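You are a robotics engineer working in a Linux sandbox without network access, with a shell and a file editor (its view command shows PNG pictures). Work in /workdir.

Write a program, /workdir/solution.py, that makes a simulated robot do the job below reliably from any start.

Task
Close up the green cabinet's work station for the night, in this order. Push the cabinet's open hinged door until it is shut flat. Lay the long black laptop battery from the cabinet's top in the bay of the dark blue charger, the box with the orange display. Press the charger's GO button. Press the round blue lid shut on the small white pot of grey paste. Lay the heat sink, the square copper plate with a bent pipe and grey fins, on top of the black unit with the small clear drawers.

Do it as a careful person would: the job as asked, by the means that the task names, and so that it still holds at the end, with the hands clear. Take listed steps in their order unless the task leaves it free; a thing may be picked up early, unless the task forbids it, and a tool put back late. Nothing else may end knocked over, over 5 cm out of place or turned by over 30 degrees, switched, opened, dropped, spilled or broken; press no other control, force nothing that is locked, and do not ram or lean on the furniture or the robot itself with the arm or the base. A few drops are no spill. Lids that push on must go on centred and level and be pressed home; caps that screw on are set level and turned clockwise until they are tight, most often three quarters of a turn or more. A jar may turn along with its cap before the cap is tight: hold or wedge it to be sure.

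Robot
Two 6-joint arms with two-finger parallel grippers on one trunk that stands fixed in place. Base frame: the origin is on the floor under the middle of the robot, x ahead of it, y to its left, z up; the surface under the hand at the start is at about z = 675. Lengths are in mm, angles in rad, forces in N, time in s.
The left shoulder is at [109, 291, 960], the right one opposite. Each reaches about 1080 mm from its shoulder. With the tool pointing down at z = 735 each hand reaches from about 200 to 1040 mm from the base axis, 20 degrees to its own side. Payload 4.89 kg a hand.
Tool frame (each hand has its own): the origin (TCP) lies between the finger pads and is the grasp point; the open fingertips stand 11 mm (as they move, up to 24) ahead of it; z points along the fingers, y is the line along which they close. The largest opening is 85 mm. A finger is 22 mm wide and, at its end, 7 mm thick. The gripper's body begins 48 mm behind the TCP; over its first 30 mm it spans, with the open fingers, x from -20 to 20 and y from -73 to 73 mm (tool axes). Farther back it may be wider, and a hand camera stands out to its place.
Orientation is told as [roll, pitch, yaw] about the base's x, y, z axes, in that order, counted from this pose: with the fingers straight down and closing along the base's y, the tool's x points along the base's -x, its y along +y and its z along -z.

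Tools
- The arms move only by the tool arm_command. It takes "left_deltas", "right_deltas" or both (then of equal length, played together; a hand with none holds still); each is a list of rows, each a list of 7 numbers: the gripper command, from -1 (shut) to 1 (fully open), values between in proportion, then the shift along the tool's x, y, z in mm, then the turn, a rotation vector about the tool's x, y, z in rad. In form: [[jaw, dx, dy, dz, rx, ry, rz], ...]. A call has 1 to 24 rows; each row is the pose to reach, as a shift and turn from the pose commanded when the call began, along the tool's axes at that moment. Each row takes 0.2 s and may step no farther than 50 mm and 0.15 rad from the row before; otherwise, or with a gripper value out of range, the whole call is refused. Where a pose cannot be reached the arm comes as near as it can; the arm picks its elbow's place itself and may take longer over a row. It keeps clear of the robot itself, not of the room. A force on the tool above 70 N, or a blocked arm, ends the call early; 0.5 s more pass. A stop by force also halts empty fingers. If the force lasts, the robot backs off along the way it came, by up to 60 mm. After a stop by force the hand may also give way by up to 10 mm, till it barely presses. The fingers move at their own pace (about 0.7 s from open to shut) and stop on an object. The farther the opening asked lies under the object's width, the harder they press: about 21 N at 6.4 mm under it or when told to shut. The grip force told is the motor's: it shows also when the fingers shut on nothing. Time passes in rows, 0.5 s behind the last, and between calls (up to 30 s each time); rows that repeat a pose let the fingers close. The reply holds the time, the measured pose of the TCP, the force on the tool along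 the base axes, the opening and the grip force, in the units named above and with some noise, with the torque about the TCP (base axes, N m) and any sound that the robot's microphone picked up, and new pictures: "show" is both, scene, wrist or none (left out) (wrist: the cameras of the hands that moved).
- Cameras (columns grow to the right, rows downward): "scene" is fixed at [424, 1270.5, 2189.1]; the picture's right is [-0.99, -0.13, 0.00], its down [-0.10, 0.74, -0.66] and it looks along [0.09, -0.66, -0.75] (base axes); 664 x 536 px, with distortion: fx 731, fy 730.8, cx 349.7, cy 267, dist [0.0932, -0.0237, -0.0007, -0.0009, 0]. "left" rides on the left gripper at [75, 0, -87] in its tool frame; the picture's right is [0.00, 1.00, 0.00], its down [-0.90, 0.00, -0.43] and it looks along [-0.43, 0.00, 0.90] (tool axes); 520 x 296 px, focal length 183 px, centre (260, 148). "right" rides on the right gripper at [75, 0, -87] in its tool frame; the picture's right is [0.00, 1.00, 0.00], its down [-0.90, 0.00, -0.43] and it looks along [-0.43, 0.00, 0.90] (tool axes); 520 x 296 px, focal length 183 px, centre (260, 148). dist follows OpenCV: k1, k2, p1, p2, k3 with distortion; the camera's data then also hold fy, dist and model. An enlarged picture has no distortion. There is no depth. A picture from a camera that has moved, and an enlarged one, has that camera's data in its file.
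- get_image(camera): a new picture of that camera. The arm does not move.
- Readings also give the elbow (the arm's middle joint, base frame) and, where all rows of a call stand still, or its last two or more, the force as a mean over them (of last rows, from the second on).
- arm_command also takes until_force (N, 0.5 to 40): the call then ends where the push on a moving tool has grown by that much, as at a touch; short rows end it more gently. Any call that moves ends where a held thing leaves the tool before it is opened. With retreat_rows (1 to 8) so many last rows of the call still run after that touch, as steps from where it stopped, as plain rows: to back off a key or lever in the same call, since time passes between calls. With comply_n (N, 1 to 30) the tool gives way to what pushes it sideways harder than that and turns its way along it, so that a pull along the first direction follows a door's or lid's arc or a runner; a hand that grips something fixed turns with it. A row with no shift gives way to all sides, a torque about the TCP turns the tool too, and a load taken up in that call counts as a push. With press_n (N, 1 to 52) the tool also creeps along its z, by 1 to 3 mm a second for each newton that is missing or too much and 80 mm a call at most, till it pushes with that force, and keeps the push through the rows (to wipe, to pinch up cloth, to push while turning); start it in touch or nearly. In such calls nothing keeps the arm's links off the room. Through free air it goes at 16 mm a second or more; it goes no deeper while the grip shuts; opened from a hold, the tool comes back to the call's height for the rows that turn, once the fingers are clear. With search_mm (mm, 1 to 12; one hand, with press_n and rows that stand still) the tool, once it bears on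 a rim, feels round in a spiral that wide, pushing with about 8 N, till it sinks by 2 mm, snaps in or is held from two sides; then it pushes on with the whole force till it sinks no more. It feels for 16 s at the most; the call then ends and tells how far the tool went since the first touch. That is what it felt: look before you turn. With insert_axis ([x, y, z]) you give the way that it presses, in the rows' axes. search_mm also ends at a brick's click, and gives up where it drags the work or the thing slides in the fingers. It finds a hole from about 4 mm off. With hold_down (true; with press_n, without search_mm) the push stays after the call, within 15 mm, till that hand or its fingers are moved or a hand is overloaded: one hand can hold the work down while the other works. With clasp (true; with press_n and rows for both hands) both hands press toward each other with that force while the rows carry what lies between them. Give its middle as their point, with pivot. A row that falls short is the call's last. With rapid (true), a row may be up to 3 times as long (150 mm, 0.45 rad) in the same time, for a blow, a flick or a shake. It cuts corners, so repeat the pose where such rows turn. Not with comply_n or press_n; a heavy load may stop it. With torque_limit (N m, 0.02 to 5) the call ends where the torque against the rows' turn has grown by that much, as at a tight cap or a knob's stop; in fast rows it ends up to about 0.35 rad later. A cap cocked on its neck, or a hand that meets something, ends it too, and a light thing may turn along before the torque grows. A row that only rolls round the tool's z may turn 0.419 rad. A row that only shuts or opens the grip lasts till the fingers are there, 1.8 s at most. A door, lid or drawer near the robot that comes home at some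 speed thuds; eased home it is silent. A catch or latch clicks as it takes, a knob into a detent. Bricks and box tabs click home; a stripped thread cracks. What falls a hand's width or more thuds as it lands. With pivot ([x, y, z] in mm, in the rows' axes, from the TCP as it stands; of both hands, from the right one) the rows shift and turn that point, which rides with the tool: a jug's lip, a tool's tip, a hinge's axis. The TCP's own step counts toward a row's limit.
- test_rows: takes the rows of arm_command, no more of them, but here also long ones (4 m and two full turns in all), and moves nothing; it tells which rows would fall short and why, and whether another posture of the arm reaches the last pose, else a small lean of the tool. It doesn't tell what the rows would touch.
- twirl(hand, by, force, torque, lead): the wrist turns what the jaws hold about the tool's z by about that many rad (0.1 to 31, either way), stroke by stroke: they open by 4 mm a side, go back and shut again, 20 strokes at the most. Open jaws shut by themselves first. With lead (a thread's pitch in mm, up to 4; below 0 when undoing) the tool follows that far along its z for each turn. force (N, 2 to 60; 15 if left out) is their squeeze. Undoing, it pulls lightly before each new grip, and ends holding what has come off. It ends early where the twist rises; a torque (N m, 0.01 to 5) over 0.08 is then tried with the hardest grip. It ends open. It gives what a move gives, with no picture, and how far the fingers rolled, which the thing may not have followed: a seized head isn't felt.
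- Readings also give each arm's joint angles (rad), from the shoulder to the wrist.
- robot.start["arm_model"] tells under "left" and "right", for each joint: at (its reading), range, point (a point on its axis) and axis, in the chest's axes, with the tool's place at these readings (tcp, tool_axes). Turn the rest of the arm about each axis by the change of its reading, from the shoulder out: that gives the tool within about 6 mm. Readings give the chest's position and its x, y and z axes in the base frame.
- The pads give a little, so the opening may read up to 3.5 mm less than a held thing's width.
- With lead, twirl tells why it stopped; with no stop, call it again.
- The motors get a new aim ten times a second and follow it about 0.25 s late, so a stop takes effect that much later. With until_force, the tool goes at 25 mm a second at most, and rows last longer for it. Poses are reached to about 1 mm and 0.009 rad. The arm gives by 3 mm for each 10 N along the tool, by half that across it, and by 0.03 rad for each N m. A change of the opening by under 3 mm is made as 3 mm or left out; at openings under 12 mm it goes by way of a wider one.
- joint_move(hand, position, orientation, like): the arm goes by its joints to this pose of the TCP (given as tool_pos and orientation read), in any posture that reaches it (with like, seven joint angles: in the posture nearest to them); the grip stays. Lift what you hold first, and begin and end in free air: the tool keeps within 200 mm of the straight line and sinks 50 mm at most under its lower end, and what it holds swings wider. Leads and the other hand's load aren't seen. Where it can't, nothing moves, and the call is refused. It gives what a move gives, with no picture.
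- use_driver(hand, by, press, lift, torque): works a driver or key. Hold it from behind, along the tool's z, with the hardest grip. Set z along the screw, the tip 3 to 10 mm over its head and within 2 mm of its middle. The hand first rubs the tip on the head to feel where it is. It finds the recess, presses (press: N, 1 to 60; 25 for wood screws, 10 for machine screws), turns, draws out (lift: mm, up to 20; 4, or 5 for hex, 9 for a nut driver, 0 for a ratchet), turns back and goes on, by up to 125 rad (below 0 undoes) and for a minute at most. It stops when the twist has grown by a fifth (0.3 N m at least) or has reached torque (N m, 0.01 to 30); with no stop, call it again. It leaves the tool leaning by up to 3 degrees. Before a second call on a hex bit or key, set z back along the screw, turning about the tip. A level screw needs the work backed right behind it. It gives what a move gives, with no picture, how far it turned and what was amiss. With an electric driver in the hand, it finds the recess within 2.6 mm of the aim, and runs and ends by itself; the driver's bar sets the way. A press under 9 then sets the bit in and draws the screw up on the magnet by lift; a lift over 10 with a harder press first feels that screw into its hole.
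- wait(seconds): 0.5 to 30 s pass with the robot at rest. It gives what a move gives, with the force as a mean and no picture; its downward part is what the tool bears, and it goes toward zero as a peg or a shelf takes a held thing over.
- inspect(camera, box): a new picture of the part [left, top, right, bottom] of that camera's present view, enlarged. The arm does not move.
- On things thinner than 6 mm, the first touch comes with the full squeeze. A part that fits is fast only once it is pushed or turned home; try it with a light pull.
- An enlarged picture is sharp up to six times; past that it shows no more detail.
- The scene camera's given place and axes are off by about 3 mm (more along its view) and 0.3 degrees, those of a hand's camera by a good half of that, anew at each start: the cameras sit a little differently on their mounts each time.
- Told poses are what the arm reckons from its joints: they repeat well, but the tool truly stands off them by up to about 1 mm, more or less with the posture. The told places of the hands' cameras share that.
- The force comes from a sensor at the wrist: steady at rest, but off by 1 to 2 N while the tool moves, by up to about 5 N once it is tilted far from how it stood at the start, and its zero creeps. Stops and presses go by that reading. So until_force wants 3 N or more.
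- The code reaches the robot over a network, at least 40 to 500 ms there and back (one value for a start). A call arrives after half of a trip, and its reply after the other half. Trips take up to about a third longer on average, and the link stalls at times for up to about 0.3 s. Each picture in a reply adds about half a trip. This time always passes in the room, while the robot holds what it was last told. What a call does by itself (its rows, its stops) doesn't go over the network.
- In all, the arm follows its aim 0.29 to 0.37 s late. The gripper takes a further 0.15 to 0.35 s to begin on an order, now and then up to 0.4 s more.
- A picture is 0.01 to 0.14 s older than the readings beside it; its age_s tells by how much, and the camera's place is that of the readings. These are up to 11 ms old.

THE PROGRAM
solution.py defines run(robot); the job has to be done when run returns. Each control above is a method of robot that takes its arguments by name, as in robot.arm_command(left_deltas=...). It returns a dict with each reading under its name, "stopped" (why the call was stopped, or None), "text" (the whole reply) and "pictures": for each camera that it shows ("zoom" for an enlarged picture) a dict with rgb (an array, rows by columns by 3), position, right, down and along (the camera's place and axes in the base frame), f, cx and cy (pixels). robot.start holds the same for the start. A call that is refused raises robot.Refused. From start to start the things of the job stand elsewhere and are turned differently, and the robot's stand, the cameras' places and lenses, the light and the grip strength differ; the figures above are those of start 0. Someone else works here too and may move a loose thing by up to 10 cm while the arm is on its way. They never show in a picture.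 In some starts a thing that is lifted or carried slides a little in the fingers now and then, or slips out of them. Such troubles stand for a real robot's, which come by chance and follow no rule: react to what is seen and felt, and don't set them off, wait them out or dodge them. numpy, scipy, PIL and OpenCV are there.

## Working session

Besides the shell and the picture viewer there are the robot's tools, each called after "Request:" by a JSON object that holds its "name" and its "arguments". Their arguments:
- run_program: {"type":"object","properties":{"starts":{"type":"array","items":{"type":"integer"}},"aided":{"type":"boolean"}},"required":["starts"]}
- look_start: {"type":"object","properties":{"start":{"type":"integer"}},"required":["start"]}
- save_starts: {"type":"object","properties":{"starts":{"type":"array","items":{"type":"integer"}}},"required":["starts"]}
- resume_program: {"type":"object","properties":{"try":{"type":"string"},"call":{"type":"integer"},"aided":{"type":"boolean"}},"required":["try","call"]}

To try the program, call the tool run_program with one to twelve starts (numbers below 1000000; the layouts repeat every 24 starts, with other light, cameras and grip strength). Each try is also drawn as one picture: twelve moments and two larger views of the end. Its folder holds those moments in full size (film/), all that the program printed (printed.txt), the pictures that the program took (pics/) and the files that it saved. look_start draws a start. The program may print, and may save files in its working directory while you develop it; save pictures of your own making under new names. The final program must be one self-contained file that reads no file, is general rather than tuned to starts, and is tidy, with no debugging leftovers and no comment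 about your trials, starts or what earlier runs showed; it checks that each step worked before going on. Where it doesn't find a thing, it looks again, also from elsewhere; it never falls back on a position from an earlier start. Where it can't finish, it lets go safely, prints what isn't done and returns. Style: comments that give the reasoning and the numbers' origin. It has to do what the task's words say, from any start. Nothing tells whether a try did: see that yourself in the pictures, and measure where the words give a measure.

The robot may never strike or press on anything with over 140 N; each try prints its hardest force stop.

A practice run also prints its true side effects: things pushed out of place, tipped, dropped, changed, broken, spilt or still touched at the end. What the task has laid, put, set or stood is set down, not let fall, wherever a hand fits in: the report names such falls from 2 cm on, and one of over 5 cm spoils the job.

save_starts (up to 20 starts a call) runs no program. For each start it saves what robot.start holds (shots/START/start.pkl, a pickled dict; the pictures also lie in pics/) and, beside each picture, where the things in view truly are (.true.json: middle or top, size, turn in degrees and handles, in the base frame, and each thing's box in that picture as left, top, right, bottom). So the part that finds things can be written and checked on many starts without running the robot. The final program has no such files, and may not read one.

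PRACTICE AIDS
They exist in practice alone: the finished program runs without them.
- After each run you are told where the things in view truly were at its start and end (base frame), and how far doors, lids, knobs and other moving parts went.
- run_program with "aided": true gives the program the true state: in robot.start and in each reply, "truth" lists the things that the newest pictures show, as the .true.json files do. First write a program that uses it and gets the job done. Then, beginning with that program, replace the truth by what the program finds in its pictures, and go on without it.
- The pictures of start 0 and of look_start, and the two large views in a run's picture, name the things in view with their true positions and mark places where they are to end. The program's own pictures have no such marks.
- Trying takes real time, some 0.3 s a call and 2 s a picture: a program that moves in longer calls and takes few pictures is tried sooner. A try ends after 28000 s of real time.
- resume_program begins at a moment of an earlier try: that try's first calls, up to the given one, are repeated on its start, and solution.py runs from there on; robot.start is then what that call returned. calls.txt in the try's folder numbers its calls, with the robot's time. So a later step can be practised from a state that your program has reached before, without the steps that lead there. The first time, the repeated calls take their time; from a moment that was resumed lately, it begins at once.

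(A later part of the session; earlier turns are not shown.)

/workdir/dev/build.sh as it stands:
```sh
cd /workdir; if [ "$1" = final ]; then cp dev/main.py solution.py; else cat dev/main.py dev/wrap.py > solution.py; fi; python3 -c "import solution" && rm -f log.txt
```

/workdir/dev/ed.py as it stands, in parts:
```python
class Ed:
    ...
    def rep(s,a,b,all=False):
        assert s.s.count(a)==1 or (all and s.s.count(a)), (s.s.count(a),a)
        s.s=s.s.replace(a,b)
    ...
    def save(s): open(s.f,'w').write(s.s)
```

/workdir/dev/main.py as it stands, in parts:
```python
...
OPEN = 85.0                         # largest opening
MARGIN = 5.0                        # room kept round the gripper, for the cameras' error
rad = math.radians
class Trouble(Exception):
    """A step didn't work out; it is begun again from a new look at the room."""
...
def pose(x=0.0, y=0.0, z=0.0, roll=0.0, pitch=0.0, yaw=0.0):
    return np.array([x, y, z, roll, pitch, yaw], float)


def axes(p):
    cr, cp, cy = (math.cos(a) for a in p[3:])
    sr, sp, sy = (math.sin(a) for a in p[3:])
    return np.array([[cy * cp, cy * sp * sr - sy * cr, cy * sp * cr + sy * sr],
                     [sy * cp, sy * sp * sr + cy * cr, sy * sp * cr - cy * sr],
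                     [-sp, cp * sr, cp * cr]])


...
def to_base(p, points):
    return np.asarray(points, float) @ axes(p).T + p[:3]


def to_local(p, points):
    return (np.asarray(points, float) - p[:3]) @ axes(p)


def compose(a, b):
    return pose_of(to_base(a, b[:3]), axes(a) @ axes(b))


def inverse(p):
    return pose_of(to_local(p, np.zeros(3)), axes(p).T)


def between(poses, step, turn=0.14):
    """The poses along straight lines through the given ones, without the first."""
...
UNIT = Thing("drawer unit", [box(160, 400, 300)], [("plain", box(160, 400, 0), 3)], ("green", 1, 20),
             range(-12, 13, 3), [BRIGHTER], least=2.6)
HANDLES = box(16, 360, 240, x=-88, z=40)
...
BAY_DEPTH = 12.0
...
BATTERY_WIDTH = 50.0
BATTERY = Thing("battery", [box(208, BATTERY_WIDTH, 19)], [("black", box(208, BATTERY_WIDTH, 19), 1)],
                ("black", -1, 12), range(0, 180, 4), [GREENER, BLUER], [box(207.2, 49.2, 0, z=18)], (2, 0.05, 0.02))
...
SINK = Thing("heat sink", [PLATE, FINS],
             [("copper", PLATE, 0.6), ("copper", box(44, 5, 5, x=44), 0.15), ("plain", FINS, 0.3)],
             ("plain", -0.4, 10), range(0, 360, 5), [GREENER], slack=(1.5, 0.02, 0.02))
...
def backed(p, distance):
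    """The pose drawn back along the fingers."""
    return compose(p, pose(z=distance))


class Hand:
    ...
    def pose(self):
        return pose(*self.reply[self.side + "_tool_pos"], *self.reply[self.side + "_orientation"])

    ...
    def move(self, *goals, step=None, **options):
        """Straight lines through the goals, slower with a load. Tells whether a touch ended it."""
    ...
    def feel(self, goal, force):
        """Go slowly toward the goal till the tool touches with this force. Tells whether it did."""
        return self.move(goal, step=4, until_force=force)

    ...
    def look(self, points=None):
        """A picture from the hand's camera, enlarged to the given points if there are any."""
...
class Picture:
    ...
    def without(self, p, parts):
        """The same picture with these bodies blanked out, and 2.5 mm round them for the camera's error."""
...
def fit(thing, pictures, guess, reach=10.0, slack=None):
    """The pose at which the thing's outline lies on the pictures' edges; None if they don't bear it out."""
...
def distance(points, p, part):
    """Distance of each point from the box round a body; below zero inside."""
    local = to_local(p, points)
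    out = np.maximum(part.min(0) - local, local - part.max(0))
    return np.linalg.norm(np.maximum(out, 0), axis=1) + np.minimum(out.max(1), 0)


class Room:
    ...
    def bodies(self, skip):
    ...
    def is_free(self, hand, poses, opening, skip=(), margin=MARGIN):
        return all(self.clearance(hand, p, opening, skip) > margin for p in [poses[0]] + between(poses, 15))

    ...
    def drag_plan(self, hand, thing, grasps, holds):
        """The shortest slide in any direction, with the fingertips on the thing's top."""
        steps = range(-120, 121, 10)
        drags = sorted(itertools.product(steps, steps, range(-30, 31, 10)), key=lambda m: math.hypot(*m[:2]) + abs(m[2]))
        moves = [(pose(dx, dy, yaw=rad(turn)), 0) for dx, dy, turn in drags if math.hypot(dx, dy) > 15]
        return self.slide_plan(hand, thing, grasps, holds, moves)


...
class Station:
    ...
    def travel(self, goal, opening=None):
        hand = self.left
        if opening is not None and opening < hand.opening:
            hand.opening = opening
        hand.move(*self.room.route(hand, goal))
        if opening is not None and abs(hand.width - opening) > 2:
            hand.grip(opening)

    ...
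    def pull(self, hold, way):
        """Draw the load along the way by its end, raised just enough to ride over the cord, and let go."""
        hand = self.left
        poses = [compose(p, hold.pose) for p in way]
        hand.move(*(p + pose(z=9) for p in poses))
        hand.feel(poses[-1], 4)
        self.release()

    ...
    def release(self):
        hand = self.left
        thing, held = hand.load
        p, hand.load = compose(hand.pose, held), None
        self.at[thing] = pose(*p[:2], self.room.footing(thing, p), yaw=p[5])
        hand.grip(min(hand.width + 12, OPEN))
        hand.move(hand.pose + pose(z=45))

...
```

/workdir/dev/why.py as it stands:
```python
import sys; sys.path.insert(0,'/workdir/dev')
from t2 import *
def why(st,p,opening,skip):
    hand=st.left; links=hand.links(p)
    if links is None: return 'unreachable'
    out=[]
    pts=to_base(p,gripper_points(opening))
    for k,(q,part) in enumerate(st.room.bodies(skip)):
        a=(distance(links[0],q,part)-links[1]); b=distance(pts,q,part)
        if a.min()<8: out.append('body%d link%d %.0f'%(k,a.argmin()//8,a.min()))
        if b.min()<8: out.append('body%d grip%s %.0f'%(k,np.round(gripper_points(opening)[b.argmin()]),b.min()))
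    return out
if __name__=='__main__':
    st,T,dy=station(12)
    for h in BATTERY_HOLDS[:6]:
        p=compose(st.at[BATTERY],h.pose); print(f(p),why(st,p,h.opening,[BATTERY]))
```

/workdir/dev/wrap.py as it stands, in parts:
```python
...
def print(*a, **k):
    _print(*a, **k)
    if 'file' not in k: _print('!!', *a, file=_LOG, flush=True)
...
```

View /tmp/a.png

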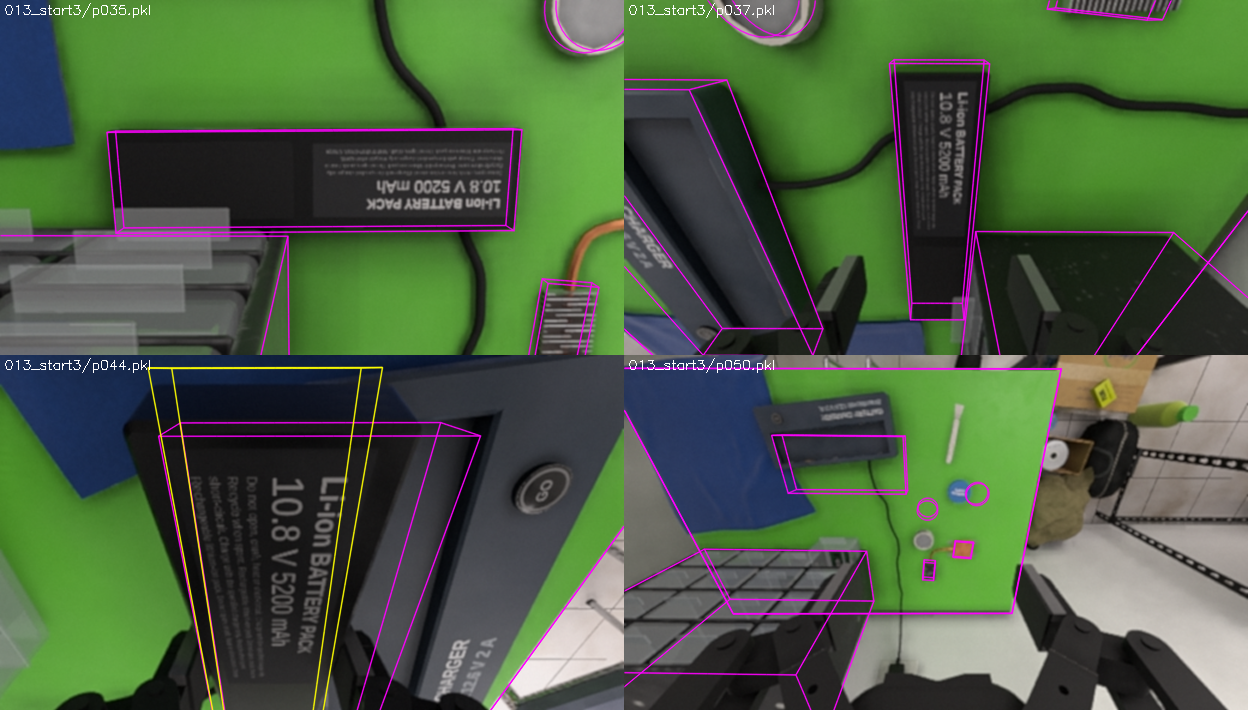

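```bash
cd /workdir && cat dev/ed.py && cat > /tmp/e1.py <<'EOF'
import sys; sys.path.insert(0,'/workdir/dev')
from ed import Ed
e=Ed()
e.rep('''        if self.load and (self.width < 3 or "left the tool" in (stopped or "")):
            lost, self.load = self.load[0], None
            raise Trouble(f"the {lost.name} slipped out of the fingers")
        return stopped
''','''        if self.load and (self.width < self.spread - 5 or "left the tool" in (stopped or "")):
            # Only fingers that go on to shut are empty; others still have it by some part.
            self.reply = self.robot.wait(seconds=1)
            thing, self.spread = self.load[0], self.width
            if self.width < 3:
                self.load = None
            raise Trouble(f"the {thing.name} slipped {'in' if self.load else 'out of'} the fingers")
        return stopped
''')
e.rep('''        self.aim = self.pose        # the pose commanded last''','''        self.spread = 0.0           # the opening at which it is held
        self.aim = self.pose        # the pose commanded last''')
e.rep('''        hand.load = thing, held

    def take(self, thing, grasps, goals, onto, ends=[], holds=[]):''','''        hand.load, hand.spread = (thing, held), hand.width

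    def lift(self):
        """Raise the load, after drawing it out from under the drawers' handles if it reaches there."""
        hand, unit = self.left, self.at[UNIT]
        thing, held = hand.load
        x, y, _ = to_local(unit, to_base(compose(hand.pose, held), thing.points)).T
        under = x[np.abs(y) < HANDLES[:, 1].max() + 8].max(initial=-math.inf) - HANDLES[:, 0].min() + 10
        if under > 0:
            self.origin = self.origin - pose(*axes(unit)[:, 0] * under)
            hand.move(hand.aim + pose(z=5), self.origin + pose(z=5), step=8)
        # The heaviest load weighs 3 N.
        if hand.move(self.origin + pose(z=28), step=7, until_force=7):
            raise Trouble(f"the {thing.name} catches on something")
        if thing is not SINK:
            self.measure_load(hand.look())

    def measure_load(self, picture):
        """Find how the load lies in the fingers now; it can slide along them and swing between them."""
        hand = self.left
        thing, held = hand.load
        for swing in (0, 8, -8):
            found = fit(thing, [picture], compose(hand.pose, compose(pose(pitch=rad(swing)), held)), 8, slack=(4, 0.02, 0.06))
            if found is not None and axes(found)[2, 2] > math.cos(rad(15)):
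                hand.load = thing, compose(inverse(hand.pose), found)
                return found
        raise Trouble(f"the {thing.name} lies askew in the fingers")

    def take(self, thing, grasps, goals, onto, ends=(), holds=()):''')
e.rep("plan = room.drag_plan(hand, thing, grasps + ends, holds)","plan = room.drag_plan(hand, thing, [*grasps, *ends], holds)")
e.rep('''            if way is None:
                return
            self.pull(grasp, way)''','''            if way is None:
                return self.lift()
            self.pull(grasp, way)''')
e.rep('''        if hand.pose[2] < standoff[2] - 3:
            hand.move(hand.pose + pose(z=min(standoff[2] - hand.pose[2], 35)))
''','')
e.rep('''        guess = compose(hand.pose, held)
        near = np.vstack([to_base(guess, thing.points), to_base(self.at[onto], onto.points)])
        picture = hand.look(near[to_local(hand.pose, near)[:, 0] < 25])
        found = fit(thing, [picture], guess, 8, slack=(4, 0.02, 0.06))
        if found is None:
            raise Trouble(f"the {thing.name} lies askew in the fingers")
        support = fit(onto, [picture.without(found, thing.parts)], self.at[onto], 8, slack=(2, 0.003, 0.003))
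        if support is None:
            raise Trouble(f"the {onto.name} isn't where it was")
        hand.load = thing, compose(inverse(hand.pose), found)
''','''        near = np.vstack([to_base(compose(hand.pose, held), thing.points), to_base(self.at[onto], onto.points)])
        picture = hand.look(near[to_local(hand.pose, near)[:, 0] < 25])
        picture = picture.without(self.measure_load(picture), thing.parts)
        support = fit(onto, [picture], self.at[onto], 8, slack=(2, 0.003, 0.003))
        if support is None:
            raise Trouble(f"the {onto.name} isn't where it was")
''')
e.rep('''        """Set a load down where it came from, and get the fingers clear."""
        hand = self.left
        if hand.load:
            try:
                hand.move(hand.pose + pose(z=15))
                self.travel(self.origin + pose(z=35))
                hand.feel(self.origin - pose(z=12), 4)
                self.release()
            except Trouble as trouble:
                print(trouble)
        for p in (backed(hand.pose, 50), hand.pose + pose(z=50)):
            if not hand.load and self.room.clearance(hand, p, hand.width) > MARGIN:
                hand.move(p)
                break
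''','''        """Set a load down where it came from, or failing that where the hand is, and get the fingers clear."""
        hand = self.left
        for attempt in range(6):
            try:
                if hand.load:
                    self.set_back(attempt < 2)
                for p in (backed(hand.pose, 50), hand.pose + pose(z=50)):
                    if self.room.clearance(hand, p, hand.width) > MARGIN:
                        hand.move(p)
                        break
                return
            except Trouble as trouble:
                print(trouble)
''')
e.rep('''    def recover(self):
''','''    def set_back(self, to_origin):
        hand = self.left
        if to_origin and np.linalg.norm((hand.pose - self.origin)[:2]) > 10:
            # It may hang lower than is known, so it goes back higher than it came.
            hand.move(hand.pose + pose(z=30))
            self.travel(self.origin + pose(z=70))
        # At 8 N a load that has swung in the fingers is pushed level again.
        hand.feel(hand.pose + pose(z=self.origin[2] - hand.pose[2] - 12), 8)
        self.release()

    def recover(self):
''')
e.rep('''        hand.load = BATTERY, compose(inverse(hand.pose), compose(bay, pose(off[0], z=BAY_DEPTH / 2)))
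        self.origin = hand.pose
''','''        if hand.width < BATTERY_WIDTH - 4:
            raise Trouble("the fingers didn't close on the battery")
        hand.load = BATTERY, compose(inverse(hand.pose), compose(bay, pose(off[0], z=BAY_DEPTH / 2)))
        self.origin, hand.spread = hand.pose, hand.width
''')
# per-body margins
e.rep('''    def gap(self, points, radii=0.0, skip=()):
        return min((distance(points, p, part) - radii).min() for p, part in self.bodies(skip))

    def clearance(self, hand, p, opening, skip=()):
        """The room left round arm, gripper and load at a pose; minus infinity out of reach."""
        links = hand.links(p)
        if links is None:
            return -math.inf
''','''    def gaps(self, points, radii=0.0, skip=()):
        return np.array([(distance(points, p, part) - radii).min() for p, part in self.bodies(skip)])

    def gap(self, thing, p):
        """The room round a thing if it were at p."""
        return self.gaps(to_base(p, thing.points), skip=[thing]).min()

    def clearances(self, hand, p, opening, skip=()):
        """The room that each body leaves round arm, gripper and load at a pose; minus infinity out of reach."""
        links = hand.links(p)
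        if links is None:
            return np.array([-math.inf])
''')
e.rep("return self.gap(np.vstack([links[0], to_base(p, points)]), radii, skip)","return self.gaps(np.vstack([links[0], to_base(p, points)]), radii, skip)")
e.rep('''        return all(self.clearance(hand, p, opening, skip) > margin for p in [poses[0]] + between(poses, 15))
''','''        return all((self.clearances(hand, p, opening, skip) > margin).all() for p in [poses[0]] + between(poses, 15))
''')
e.rep('''        # Where the hand begins or ends close to something, the way must only get no closer.
        margin = min(12, *(self.clearance(hand, p, opening) - 0.5 for p in (start, goal)))
''','''        # Where the hand begins or ends close to something, the way must only get no closer to that.
        margin = np.minimum(np.minimum(*(self.clearances(hand, p, opening) for p in (start, goal))) - 0.5, 12)
''')
e.rep("if np.isfinite(margin) and self.is_free(","if self.is_free(")
e.rep("(self.clearance(hand, p, OPEN) > 15\n","(self.is_free(hand, [p], OPEN, margin=15)\n")
e.rep("self.gap(to_base(compose(standoff, held), thing.points), skip=[thing]) > MARGIN","self.gap(thing, compose(standoff, held)) > MARGIN")
e.rep("self.gap(to_base(start, thing.points), skip=[thing]) - 1","self.gap(thing, start) - 1")
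e.rep("self.gap(to_base(end, thing.points), skip=[thing]) < room","self.gap(thing, end) < room")
e.rep("all(self.gap(to_base(p, thing.points), skip=[thing]) >= room for p in way)","all(self.gap(thing, p) >= room for p in way)")
e.rep("if self.room.clearance(hand, p, hand.width) > MARGIN:","if self.room.is_free(hand, [p], hand.width):")
e.save()
EOF
python /tmp/e1.py && grep -n "clearance(\|\.gap(" dev/main.py dev/t2.py dev/why.py; cat dev/t2.py
```

```text
class Ed:
    def __init__(s, f='/workdir/dev/main.py'): s.f=f; s.s=open(f).read()
    def rep(s,a,b,all=False):
        assert s.s.count(a)==1 or (all and s.s.count(a)), (s.s.count(a),a)
        s.s=s.s.replace(a,b)
    def cut(s,a,b,new):
        i=s.s.index(a); j=s.s.index(b,i); s.s=s.s[:i]+new+s.s[j:]
    def save(s): open(s.f,'w').write(s.s)
dev/main.py:657:                    and self.gap(thing, compose(standoff, held)) > MARGIN):
dev/main.py:668:        room = min(MARGIN, self.gap(thing, start) - 1)
dev/main.py:674:                    or self.gap(thing, end) < room
dev/main.py:678:            if all(self.gap(thing, p) >= room for p in way):
# offline planner test on the saved layouts
import sys,pickle,json,glob,numpy as np,time
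sys.path.insert(0,'/workdir/dev'); import main as M
from main import *
class R: pass
def truth(s):
    T={}
    for f in glob.glob(f'/workdir/shots/{s}/pics/*.true.json'):
        j=json.load(open(f)); j=j if isinstance(j,list) else j.get('things', j)
        for t in j: T[t['name']]=t
    return T
def station(s):
    r=R(); r.start=pickle.load(open(f'/workdir/shots/{s}/start.pkl','rb'))
    st=Station(r); T=truth(s)
    c=T['battery charger bay']; dy=T['green cabinet left door']['pivot'][1]-527
    at=st.at
    at[CABINET]=pose(762.5,150+dy,675); at[UNIT]=pose(920,-40+dy,675)
    at[CHARGER]=compose(pose(*c['top'][:2],675,yaw=rad(c['yaw']+90)),pose(-16.5))
    b=T['high-capacity spare battery']; at[BATTERY]=pose(*b['centre'][:2],b['centre'][2]-9.5,yaw=rad(b['yaw']))
    at[POT]=pose(*T['thermal paste pot']['centre'][:2],675); at[LID]=pose(700,420+dy,675)
    h=T['copper heat sink']; p=pose(*h['centre'][:2],675,yaw=rad(h['yaw'])); p[:3]=to_base(p,(-28.5,-35,0)); at[SINK]=p
    return st,T,dy
def f(p): return '['+' '.join('%.0f'%v for v in np.r_[p[:3],np.degrees(p[3:])])+']'
if __name__=='__main__':
  for s in map(int,sys.argv[1:]):
    st,T,dy=station(s); room,hand=st.room,st.left
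    bay=compose(st.at[CHARGER],BAY)
    goals=[Goal(compose(bay,pose(yaw=t)),(-35,0,BAY_DEPTH+14)) for t in (0,)]
    gs=[g for g in BATTERY_GRASPS if room.placing(hand,BATTERY,inverse(g.pose),g.width,goals,CHARGER)]
    ok=[f(g.pose) for g in gs if room.can_grasp(hand,BATTERY,st.at[BATTERY],g)]
    msg=''
    if not ok:
        t=time.time()
        plan=room.pull_plan(hand,BATTERY,gs,sorted(BATTERY_ENDS,key=lambda g:g.cost)); msg='pull '
        if plan is None: plan=room.drag_plan(hand,BATTERY,gs+BATTERY_ENDS,BATTERY_HOLDS); msg='drag '
        msg+='FAIL' if plan is None else f(plan[0].pose)+'->'+f(plan[1][-1]-plan[1][0])
        msg+='  %.1fs'%(time.time()-t)
    print(s,dy,f(st.at[BATTERY]-pose(y=dy)),len(gs),ok[:1],msg)
```

```bash
cd /workdir && python - <<'EOF'
import sys; sys.path.insert(0,'/workdir/dev')
from ed import Ed
e=Ed()
e.rep("        start = hand.pose\n        opening = max","        start = hand.aim\n        opening = max")
e.save()
EOF
python dev/t2.py 1 3 12 && sh dev/build.sh
```

```text
1 -100.0 [811 97 676 0 0 91] 12 [] pull [99 -0 32 0 -20 180]->[-1 80 0 0 0 0]  0.2s
3 0.0 [813 87 678 0 0 -90] 12 [] pull [-99 0 32 0 -20 0]->[0 90 0 0 0 0]  0.3s
12 -50.0 [944 191 674 0 0 -5] 12 [] drag [-25 -3 36 0 -30 -90]->[-10 20 0 0 0 0]  0.1s
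```

Request:
{"name": "run_program", "arguments": {"starts": [3,1,0,7], "aided": true}}

```text
start 3: the program ran to its end; ended at 180 s after 108 calls; force stops 0; side effects: none; picture: runs/014_start3/film.png
truly, at the start (base frame, mm): green cabinet left door middle [436.0, 343.0, 341.0], turned to 15.0 degrees (shut 0.0, open 100.0); high-capacity spare battery middle [813.0, 87.0, 687.0], turned -90.0 degrees; battery charger bay top [655.0, 150.0, 693.0], turned -90.0 degrees; charge button middle [606.0, 70.0, 707.0], slid to -0.0 (shut 0.0, open 2.0); thermal paste pot middle [733.0, 311.0, 685.0], turned 73.0 degrees; copper heat sink middle [872.0, 367.0, 680.0], turned -89.0 degrees; small parts cabinet top top [920.0, -40.0, 975.0], turned -90.0 degrees
truly, at the end (base frame, mm): green cabinet left door middle [485.0, 338.0, 341.0], turned to -0.0 degrees (shut 0.0, open 100.0); high-capacity spare battery middle [657.0, 147.0, 703.0], turned -90.0 degrees; battery charger bay top [655.0, 146.0, 693.0], turned -90.0 degrees; charge button middle [606.0, 66.0, 707.0], slid to -0.0 (shut 0.0, open 2.0); thermal paste pot middle [735.0, 311.0, 685.0], turned 73.0 degrees; copper heat sink middle [933.0, 25.0, 980.0], turned -134.0 degrees; paste pot lid middle [735.0, 311.0, 693.0], turned -90.0 degrees; top left small parts cabinet drawer middle [915.0, 105.0, 923.0], slid to 0.0 (shut 0.0, open 125.0); plastic paste spreader middle [583.0, 364.0, 678.0], turned -10.0 degrees; second left small parts cabinet drawer middle [915.0, 105.0, 850.0], slid to 0.0 (shut 0.0, open 125.0); battery charger middle [638.0, 146.0, 690.0], turned -90.0 degrees; wireless card middle [881.0, 105.0, 761.0], turned -90.0 degrees; top second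 small parts cabinet drawer middle [915.0, 8.0, 923.0], slid to 0.0 (shut 0.0, open 125.0); battery charger plug middle [1044.0, 250.0, 860.0], turned -90.0 degrees
truly, parts that move: green cabinet left door turns from 0 (shut) to 100 (open) degrees: 15 at the start, -0 to 15 on the way, -0 at the end; charge button slides from 0 (shut) to 2 (open) mm: -0 at the start, -0 to 1.3 on the way, -0 at the end; top left small parts cabinet drawer slides from 0 (shut) to 125 (open) mm: 0 at the start, 0 to 0 on the way, 0 at the end; second left small parts cabinet drawer slides from 0 (shut) to 125 (open) mm: 0 at the start, 0 to 0 on the way, 0 at the end; green cabinet right door turns from 0 (shut) to 100 (open) degrees: 0 at the start, 0 to 0 on the way, 0 at the end; top second small parts cabinet drawer slides from 0 (shut) to 125 (open) mm: 0 at the start, 0 to 0 on the way, 0 at the end; third left small parts cabinet drawer slides from 0 (shut) to 125 (open) mm: 0 at the start, 0 to 0 on the way, 0 at the end; second second small parts cabinet drawer slides from 0 (shut) to 125 (open) mm: 0 at the start, 0 to 0 on the way, 0 at the end
All done.

start 1: the program ran to its end; ended at 212 s after 135 calls; force stops 0; side effects: none; picture: runs/014_start1/film.png
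truly, at the start (base frame, mm): green cabinet left door middle [436.0, 243.0, 341.0], turned to 15.0 degrees (shut 0.0, open 100.0); high-capacity spare battery middle [811.0, -3.0, 686.0], turned 91.0 degrees; battery charger bay top [655.0, 50.0, 693.0], turned -90.0 degrees; charge button middle [606.0, -30.0, 707.0], slid to -0.0 (shut 0.0, open 2.0); thermal paste pot middle [731.0, 222.0, 685.0], turned -101.0 degrees; copper heat sink middle [950.0, 260.0, 680.0], turned 21.0 degrees; small parts cabinet top top [920.0, -140.0, 975.0], turned -90.0 degrees
truly, at the end (base frame, mm): green cabinet left door middle [485.0, 238.0, 341.0], turned to -0.0 degrees (shut 0.0, open 100.0); high-capacity spare battery middle [653.0, 54.0, 703.0], turned -90.0 degrees; battery charger bay top [655.0, 52.0, 693.0], turned -90.0 degrees; charge button middle [606.0, -27.0, 707.0], slid to -0.0 (shut 0.0, open 2.0); thermal paste pot middle [731.0, 222.0, 685.0], turned -101.0 degrees; copper heat sink middle [950.0, 260.0, 680.0], turned 21.0 degrees; small parts cabinet top top [920.0, -140.0, 975.0], turned -90.0 degrees; battery charger middle [638.0, 52.0, 690.0], turned -90.0 degrees; microfibre cloth middle [640.0, -209.0, 678.0], its own corners [[475.0, -39.0, 678.0], [473.0, -363.0, 678.0], [796.0, -371.0, 673.0], [795.0, -49.0, 681.0]], 100% lying open; laptop processor middle [876.0, -92.0, 761.0], turned -90.0 degrees; second left small parts cabinet drawer middle [915.0, 5.0, 850.0], slid to 0.0 (shut 0.0, open 125.0); third left small parts cabinet drawer middle [915.0, 5.0, 777.0], slid to 0.0 (shut 0.0, open 125.0); second second small parts cabinet drawer middle [915.0, -92.0, 850.0], slid to 0.0 (shut 0.0, open 125.0); third second small parts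 cabinet drawer middle [915.0, -92.0, 777.0], slid to 0.0 (shut 0.0, open 125.0); plastic paste spreader middle [583.0, 264.0, 678.0], turned -10.0 degrees; top left small parts cabinet drawer middle [915.0, 5.0, 923.0], slid to 0.0 (shut 0.0, open 125.0)
truly, parts that move: green cabinet left door turns from 0 (shut) to 100 (open) degrees: 15 at the start, -0 to 15 on the way, -0 at the end; charge button slides from 0 (shut) to 2 (open) mm: -0 at the start, -0 to 1.5 on the way, -0 at the end; top left small parts cabinet drawer slides from 0 (shut) to 125 (open) mm: 0 at the start, 0 to 0 on the way, 0 at the end; second left small parts cabinet drawer slides from 0 (shut) to 125 (open) mm: 0 at the start, 0 to 0 on the way, 0 at the end; top second small parts cabinet drawer slides from 0 (shut) to 125 (open) mm: 0 at the start, 0 to 0 on the way, 0 at the end; green cabinet right door turns from 0 (shut) to 100 (open) degrees: 0 at the start, 0 to 0 on the way, 0 at the end; third left small parts cabinet drawer slides from 0 (shut) to 125 (open) mm: 0 at the start, 0 to 0 on the way, 0 at the end; second second small parts cabinet drawer slides from 0 (shut) to 125 (open) mm: 0 at the start, 0 to 0 on the way, 0 at the end
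press GO: the GO button didn't click
press GO: the GO button didn't click
press GO: the GO button didn't click
press GO: the GO button didn't click
press GO: the GO button didn't click
press GO: the GO button didn't click
press GO: the GO button didn't click
press GO: the GO button didn't click
Not done: press GO, press the lid on the pot, lay the heat sink on the unit, withdraw

start 0: the program ran to its end; ended at 179 s after 119 calls; force stops 0; side effects: none; picture: runs/014_start0/film.png
truly, at the start (base frame, mm): green cabinet left door middle [436.0, 343.0, 341.0], turned to 15.0 degrees (shut 0.0, open 100.0); high-capacity spare battery middle [780.0, 115.0, 689.0], turned -91.0 degrees; battery charger bay top [655.0, 150.0, 693.0], turned -90.0 degrees; charge button middle [606.0, 70.0, 707.0], slid to -0.0 (shut 0.0, open 2.0); thermal paste pot middle [724.0, 321.0, 685.0], turned -137.0 degrees; copper heat sink middle [836.0, 339.0, 680.0], turned 88.0 degrees; small parts cabinet top top [920.0, -40.0, 975.0], turned -90.0 degrees
truly, at the end (base frame, mm): green cabinet left door middle [485.0, 338.0, 341.0], turned to -0.0 degrees (shut 0.0, open 100.0); high-capacity spare battery middle [656.0, 148.0, 703.0], turned -90.0 degrees; battery charger bay top [655.0, 147.0, 693.0], turned -90.0 degrees; charge button middle [606.0, 67.0, 707.0], slid to -0.0 (shut 0.0, open 2.0); thermal paste pot middle [724.0, 321.0, 685.0], turned -137.0 degrees; copper heat sink middle [913.0, 16.0, 980.0], turned 45.0 degrees; small parts cabinet top top [920.0, -40.0, 975.0], turned -90.0 degrees; paste pot lid middle [724.0, 321.0, 693.0], turned -90.0 degrees; top left small parts cabinet drawer middle [915.0, 105.0, 923.0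], slid to 0.0 (shut 0.0, open 125.0); plastic paste spreader middle [583.0, 364.0, 678.0], turned -10.0 degrees; second left small parts cabinet drawer middle [915.0, 105.0, 850.0], slid to 0.0 (shut 0.0, open 125.0); battery charger middle [638.0, 147.0, 690.0], turned -90.0 degrees; wireless card middle [881.0, 105.0, 761.0], turned -90.0 degrees; top second small parts cabinet drawer middle [915.0, 8.0, 923.0], slid to 0.0 (shut 0.0, open 125.0); battery charger plug middle [1044.0, 250.0, 860.0], turned -90.0 degrees
truly, parts that move: green cabinet left door turns from 0 (shut) to 100 (open) degrees: 15 at the start, -0 to 15 on the way, -0 at the end; charge button slides from 0 (shut) to 2 (open) mm: -0 at the start, -0 to 1.3 on the way, -0 at the end; top left small parts cabinet drawer slides from 0 (shut) to 125 (open) mm: 0 at the start, 0 to 0 on the way, 0 at the end; second left small parts cabinet drawer slides from 0 (shut) to 125 (open) mm: 0 at the start, 0 to 0 on the way, 0 at the end; top second small parts cabinet drawer slides from 0 (shut) to 125 (open) mm: 0 at the start, 0 to 0 on the way, 0 at the end; green cabinet right door turns from 0 (shut) to 100 (open) degrees: 0 at the start, 0 to 0 on the way, 0 at the end; third left small parts cabinet drawer slides from 0 (shut) to 125 (open) mm: 0 at the start, 0 to 0 on the way, 0 at the end; second second small parts cabinet drawer slides from 0 (shut) to 125 (open) mm: 0 at the start, 0 to 0 on the way, 0 at the end
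lay the battery in the charger: the battery isn't where it was
All done.

start 7: the program ran to its end; ended at 190 s after 96 calls; force stops 0; side effects: none; picture: runs/014_start7/film.png
truly, at the start (base frame, mm): green cabinet left door middle [436.0, 343.0, 341.0], turned to 15.0 degrees (shut 0.0, open 100.0); high-capacity spare battery middle [828.0, 189.0, 684.0], turned -174.0 degrees; battery charger bay top [655.0, 150.0, 693.0], turned -90.0 degrees; charge button middle [606.0, 70.0, 707.0], slid to -0.0 (shut 0.0, open 2.0); thermal paste pot middle [536.0, 290.0, 685.0], turned -101.0 degrees; copper heat sink middle [836.0, 341.0, 680.0], turned -90.0 degrees; small parts cabinet top top [920.0, -40.0, 975.0], turned -90.0 degrees
truly, at the end (base frame, mm): green cabinet left door middle [485.0, 338.0, 341.0], turned to -0.0 degrees (shut 0.0, open 100.0); high-capacity spare battery middle [655.0, 153.0, 703.0], turned -90.0 degrees; battery charger bay top [655.0, 152.0, 693.0], turned -90.0 degrees; charge button middle [606.0, 72.0, 707.0], slid to -0.0 (shut 0.0, open 2.0); thermal paste pot middle [537.0, 289.0, 685.0], turned -101.0 degrees; copper heat sink middle [931.0, 43.0, 980.0], turned -180.0 degrees; small parts cabinet top top [920.0, -40.0, 975.0], turned -90.0 degrees; top left small parts cabinet drawer middle [915.0, 105.0, 923.0], slid to 0.0 (shut 0.0, open 125.0); paste pot lid middle [537.0, 289.0, 693.0], turned -60.0 degrees; plastic paste spreader middle [583.0, 364.0, 678.0], turned -10.0 degrees; second left small parts cabinet drawer middle [915.0, 105.0, 850.0], slid to 0.0 (shut 0.0, open 125.0); battery charger middle [638.0, 152.0, 690.0], turned -90.0 degrees; top second small parts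 cabinet drawer middle [915.0, 8.0, 923.0], slid to 0.0 (shut 0.0, open 125.0); battery charger plug middle [1044.0, 250.0, 860.0], turned -90.0 degrees; third left small parts cabinet drawer middle [915.0, 105.0, 777.0], slid to 0.0 (shut 0.0, open 125.0); battery charger cord middle [910.0, 246.0, 703.0]
truly, parts that move: green cabinet left door turns from 0 (shut) to 100 (open) degrees: 15 at the start, -0 to 15 on the way, -0 at the end; charge button slides from 0 (shut) to 2 (open) mm: -0 at the start, -0 to 1.3 on the way, -0 at the end; top left small parts cabinet drawer slides from 0 (shut) to 125 (open) mm: 0 at the start, 0 to 0 on the way, 0 at the end; second left small parts cabinet drawer slides from 0 (shut) to 125 (open) mm: 0 at the start, 0 to 0 on the way, 0 at the end; top second small parts cabinet drawer slides from 0 (shut) to 125 (open) mm: 0 at the start, 0 to 0 on the way, 0 at the end; third left small parts cabinet drawer slides from 0 (shut) to 125 (open) mm: 0 at the start, 0 to 0 on the way, 0 at the end; green cabinet right door turns from 0 (shut) to 100 (open) degrees: 0 at the start, 0 to 0 on the way, 0 at the end; second second small parts cabinet drawer slides from 0 (shut) to 125 (open) mm: 0 at the start, 0 to 0 on the way, 0 at the end
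All done.
```

```bash
cd /workdir && for r in 014_start1 014_start3 014_start0 014_start7 013_start2; do echo $r; grep "press_go.*feel" runs/$r/log.txt | cut -c1-200; done; grep -h "heard" runs/014_start1/log.txt | cut -c1-220; grep -B8 -A3 '!!' runs/014_start0/log.txt | cut -c1-170|head -30; grep -B8 -A3 '!!' runs/013_start2/log.txt | cut -c1-170|head -14
```

```text
014_start1
63 103.1 press_go>touch>feel>move 6 [606.4 -28.6 730.6 0.0 0.0 0.1] F [-1.9, 1.3, 7.7] w 0.0 26.2  heard: click
73 118.5 press_go>touch>feel>move 6 [607.0 -29.1 730.5 -0.2 0.0 -30.2] F [-1.7, 1.0, 6.7] w 0.0 25.5  heard: click
83 133.4 press_go>touch>feel>move 6 [607.8 -28.3 730.6 0.3 -0.3 29.8] F [-1.9, 1.1, 8.0] w 0.0 26.3  heard: click
93 148.1 press_go>touch>feel>move 6 [606.5 -29.0 730.5 -0.3 0.1 0.1] F [-1.4, 0.6, 7.1] w 0.0 25.8  heard: click
103 163.5 press_go>touch>feel>move 6 [607.2 -30.1 730.5 0.1 -0.1 -29.9] F [-1.8, 0.9, 7.8] w 0.0 25.9  heard: click
113 178.8 press_go>touch>feel>move 6 [607.9 -29.0 730.6 0.1 0.1 29.9] F [-1.2, 0.5, 6.9] w 0.0 25.5  heard: click
123 194.0 press_go>touch>feel>move 6 [607.3 -29.4 730.6 0.0 0.0 0.2] F [-1.4, 0.8, 6.7] w 0.0 25.8  heard: click
133 209.9 press_go>touch>feel>move 6 [607.0 -29.4 730.6 0.1 0.1 -30.0] F [-1.9, 0.5, 7.5] w 0.0 25.8  heard: click
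014_start3
61 103.8 press_go>touch>feel>move 6 [604.4 68.1 731.3 -0.3 0.1 0.4] F [-0.6, 0.0, 1.8] w 0.0 15.5 TOUCH heard: click
014_start0
72 107.9 press_go>touch>feel>move 6 [606.6 67.2 730.9 -0.1 0.1 60.5] F [0.3, 0.1, 1.7] w 0.0 11.3 TOUCH heard: click
014_start7
49 96.0 press_go>touch>feel>move 6 [610.7 72.6 732.3 -0.3 0.0 0.6] F [1.0, 0.3, 2.2] w 0.0 33.5 TOUCH heard: click
013_start2
73 127.9 press_go>touch>feel>move 6 [604.7 119.3 731.1 -0.2 -0.1 60.0] F [0.1, 0.5, 1.7] w 0.0 10.2 TOUCH heard: click
13 17.6 shut_door>move 22 [460.4 139.1 649.8 0.0 -14.1 1.5] F [-2.2, -2.0, -0.8] w 0.0 27.4 TOUCH heard: click
63 103.1 press_go>touch>feel>move 6 [606.4 -28.6 730.6 0.0 0.0 0.1] F [-1.9, 1.3, 7.7] w 0.0 26.2  heard: click
73 118.5 press_go>touch>feel>move 6 [607.0 -29.1 730.5 -0.2 0.0 -30.2] F [-1.7, 1.0, 6.7] w 0.0 25.5  heard: click
83 133.4 press_go>touch>feel>move 6 [607.8 -28.3 730.6 0.3 -0.3 29.8] F [-1.9, 1.1, 8.0] w 0.0 26.3  heard: click
93 148.1 press_go>touch>feel>move 6 [606.5 -29.0 730.5 -0.3 0.1 0.1] F [-1.4, 0.6, 7.1] w 0.0 25.8  heard: click
103 163.5 press_go>touch>feel>move 6 [607.2 -30.1 730.5 0.1 -0.1 -29.9] F [-1.8, 0.9, 7.8] w 0.0 25.9  heard: click
113 178.8 press_go>touch>feel>move 6 [607.9 -29.0 730.6 0.1 0.1 29.9] F [-1.2, 0.5, 6.9] w 0.0 25.5  heard: click
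123 194.0 press_go>touch>feel>move 6 [607.3 -29.4 730.6 0.0 0.0 0.2] F [-1.4, 0.8, 6.7] w 0.0 25.8  heard: click
133 209.9 press_go>touch>feel>move 6 [607.0 -29.4 730.6 0.1 0.1 -30.0] F [-1.9, 0.5, 7.5] w 0.0 25.8  heard: click
      search battery [657.0 142.1 705.0 0.0 0.0 92.5] err [ 1.  -5.9 11.5] yaw -90.0 tilt 0
      search battery [657.0 142.1 705.0 0.0 0.0 92.5] err [ 1.  -5.9 11.5] yaw -90.0 tilt 0
      fit battery None 
55 85.1 seat_battery>locate>travel>move 8 [679.3 110.7 876.6 -0.2 4.9 -59.9] F [0.9, 0.1, 0.1] w 85.2 0.1 
56 seat_battery>locate>measure>look inspect {'camera': 'left', 'box': [98, 0, 441, 195]}
      search battery [659.0 144.1 705.0 0.0 0.0 92.5] err [ 3.  -3.9 11.5] yaw -90.0 tilt 0
      search battery [659.0 144.1 705.0 0.0 0.0 92.5] err [ 3.  -3.9 11.5] yaw -90.0 tilt 0
      fit battery None 
!! lay the battery in the charger: the battery isn't where it was
57 86.4 recover>move 2 [681.6 107.7 926.4 -0.1 4.9 -59.8] F [0.5, 0.2, -0.2] w 85.2 0.0 
58 88.9 seat_battery>survey>overview>travel>move 9 [643.0 331.5 1056.5 -0.3 -0.2 0.7] F [0.5, -0.4, -0.3] w 85.2 0.0 
59 seat_battery>survey>overview>look get_image {'camera': 'left'}
--
112 168.5 shelve_sink>carry>travel>move 2 [927.8 72.9 1027.6 0.4 -24.6 -45.0] F [0.3, 0.2, -0.9] w 28.0 21.3 
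113 170.8 shelve_sink>feel>move 9 [928.1 73.7 1004.1 0.3 -24.8 -45.0] F [0.1, 0.5, -0.7] w 28.0 20.9 TOUCH
114 172.5 shelve_sink>release>grip 3 [928.1 73.6 1004.2 0.6 -24.4 -45.1] F [0.2, 0.2, 0.2] w 40.4 0.1 
115 173.5 shelve_sink>release>move 2 [927.5 73.5 1049.1 0.6 -24.4 -45.1] F [0.5, 0.2, 0.0] w 40.4 0.0 
116 shelve_sink>look get_image {'camera': 'left'}
117 176.2 withdraw>overview>travel>move 9 [642.5 330.0 1059.1 0.1 -0.1 0.6] F [0.1, -0.3, 0.3] w 40.4 0.1 
118 178.5 withdraw>overview>travel>grip 3 [643.0 330.2 1058.9 0.3 0.1 0.5] F [0.5, 0.0, -0.1] w 84.8 0.1 
119 withdraw>overview>look get_image {'camera': 'left'}
!! All done.
cpu 12.000957465
      search battery [654.7 194.4 705.0 0.0 0.0 92.1] err [ 0.7 -3.6 11.5] yaw -90.0 tilt 0
      search battery [654.7 194.4 705.0 0.0 0.0 92.1] err [ 0.7 -3.6 11.5] yaw -90.0 tilt 0
      fit battery None 
56 99.4 seat_battery>locate>travel>move 9 [675.9 161.0 876.7 -0.2 5.1 -60.0] F [0.7, 0.8, -0.1] w 85.2 0.0 
57 seat_battery>locate>measure>look inspect {'camera': 'left', 'box': [99, 0, 442, 195]}
      search battery [656.7 196.4 705.0 0.0 0.0 92.1] err [ 2.7 -1.6 11.5] yaw -90.0 tilt 0
      search battery [656.7 196.4 705.0 0.0 0.0 92.1] err [ 2.7 -1.6 11.5] yaw -90.0 tilt 0
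      fit battery None 
!! lay the battery in the charger: the battery isn't where it was
58 100.9 recover>move 2 [678.2 157.2 926.0 -0.2 5.1 -59.8] F [0.1, 0.5, -0.4] w 85.2 0.2 
59 103.7 seat_battery>survey>overview>travel>move 10 [645.2 382.0 1057.4 0.0 0.0 0.3] F [0.3, 0.0, 0.0] w 85.2 0.1 
60 seat_battery>survey>overview>look get_image {'camera': 'left'}
--
112 197.4 shelve_sink>carry>travel>move 5 [901.2 28.2 1025.3 0.1 -25.4 -45.3] F [-1.3, 0.6, 0.0] w 27.9 19.2 
```

```bash
cd /workdir && ls runs/014_start0/*.pkl | tr '\n' ' ' | sed 's/runs.014_start0.//g'; echo; ls runs/014_start1/*.pkl | tr '\n' ' '| sed 's/runs.014_start1.//g'; python dev/show.py /tmp/a.png 3 0.85 runs/014_start0/p054.pkl! runs/014_start0/p056.pkl! runs/013_start2/p057.pkl! runs/014_start1/p067.pkl! runs/014_start1/p077.pkl! runs/014_start1/p087.pkl! 2>&1 | tail -1
```

```text
p001.pkl p002.pkl p003.pkl p005.pkl p007.pkl p008.pkl p010.pkl p016.pkl p018.pkl p020.pkl p022.pkl p024.pkl p034.pkl p036.pkl p041.pkl p043.pkl p052.pkl p054.pkl p056.pkl p059.pkl p061.pkl p063.pkl p065.pkl p076.pkl p078.pkl p080.pkl p082.pkl p087.pkl p089.pkl p102.pkl p104.pkl p106.pkl p116.pkl p119.pkl start.pkl 
p001.pkl p002.pkl p003.pkl p005.pkl p007.pkl p008.pkl p010.pkl p016.pkl p018.pkl p020.pkl p022.pkl p024.pkl p034.pkl p036.pkl p042.pkl p045.pkl p054.pkl p056.pkl p068.pkl p070.pkl p078.pkl p080.pkl p088.pkl p090.pkl p098.pkl p100.pkl p108.pkl p110.pkl p118.pkl p120.pkl p128.pkl p130.pkl start.pkl FileNotFoundError: [Errno 2] No such file or directory: 'runs/014_start1/p067.pkl'
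```

```bash
cd /workdir && python dev/show.py /tmp/a.png 3 0.85 runs/014_start0/p052.pkl! runs/014_start0/p054.pkl! runs/014_start0/p056.pkl! runs/014_start1/p056.pkl! runs/014_start1/p070.pkl! runs/014_start1/p080.pkl! runs/014_start1/p090.pkl! runs/014_start0/p041.pkl runs/014_start0/p087.pkl 2>&1 | tail -1
```

```text
(no output)
```

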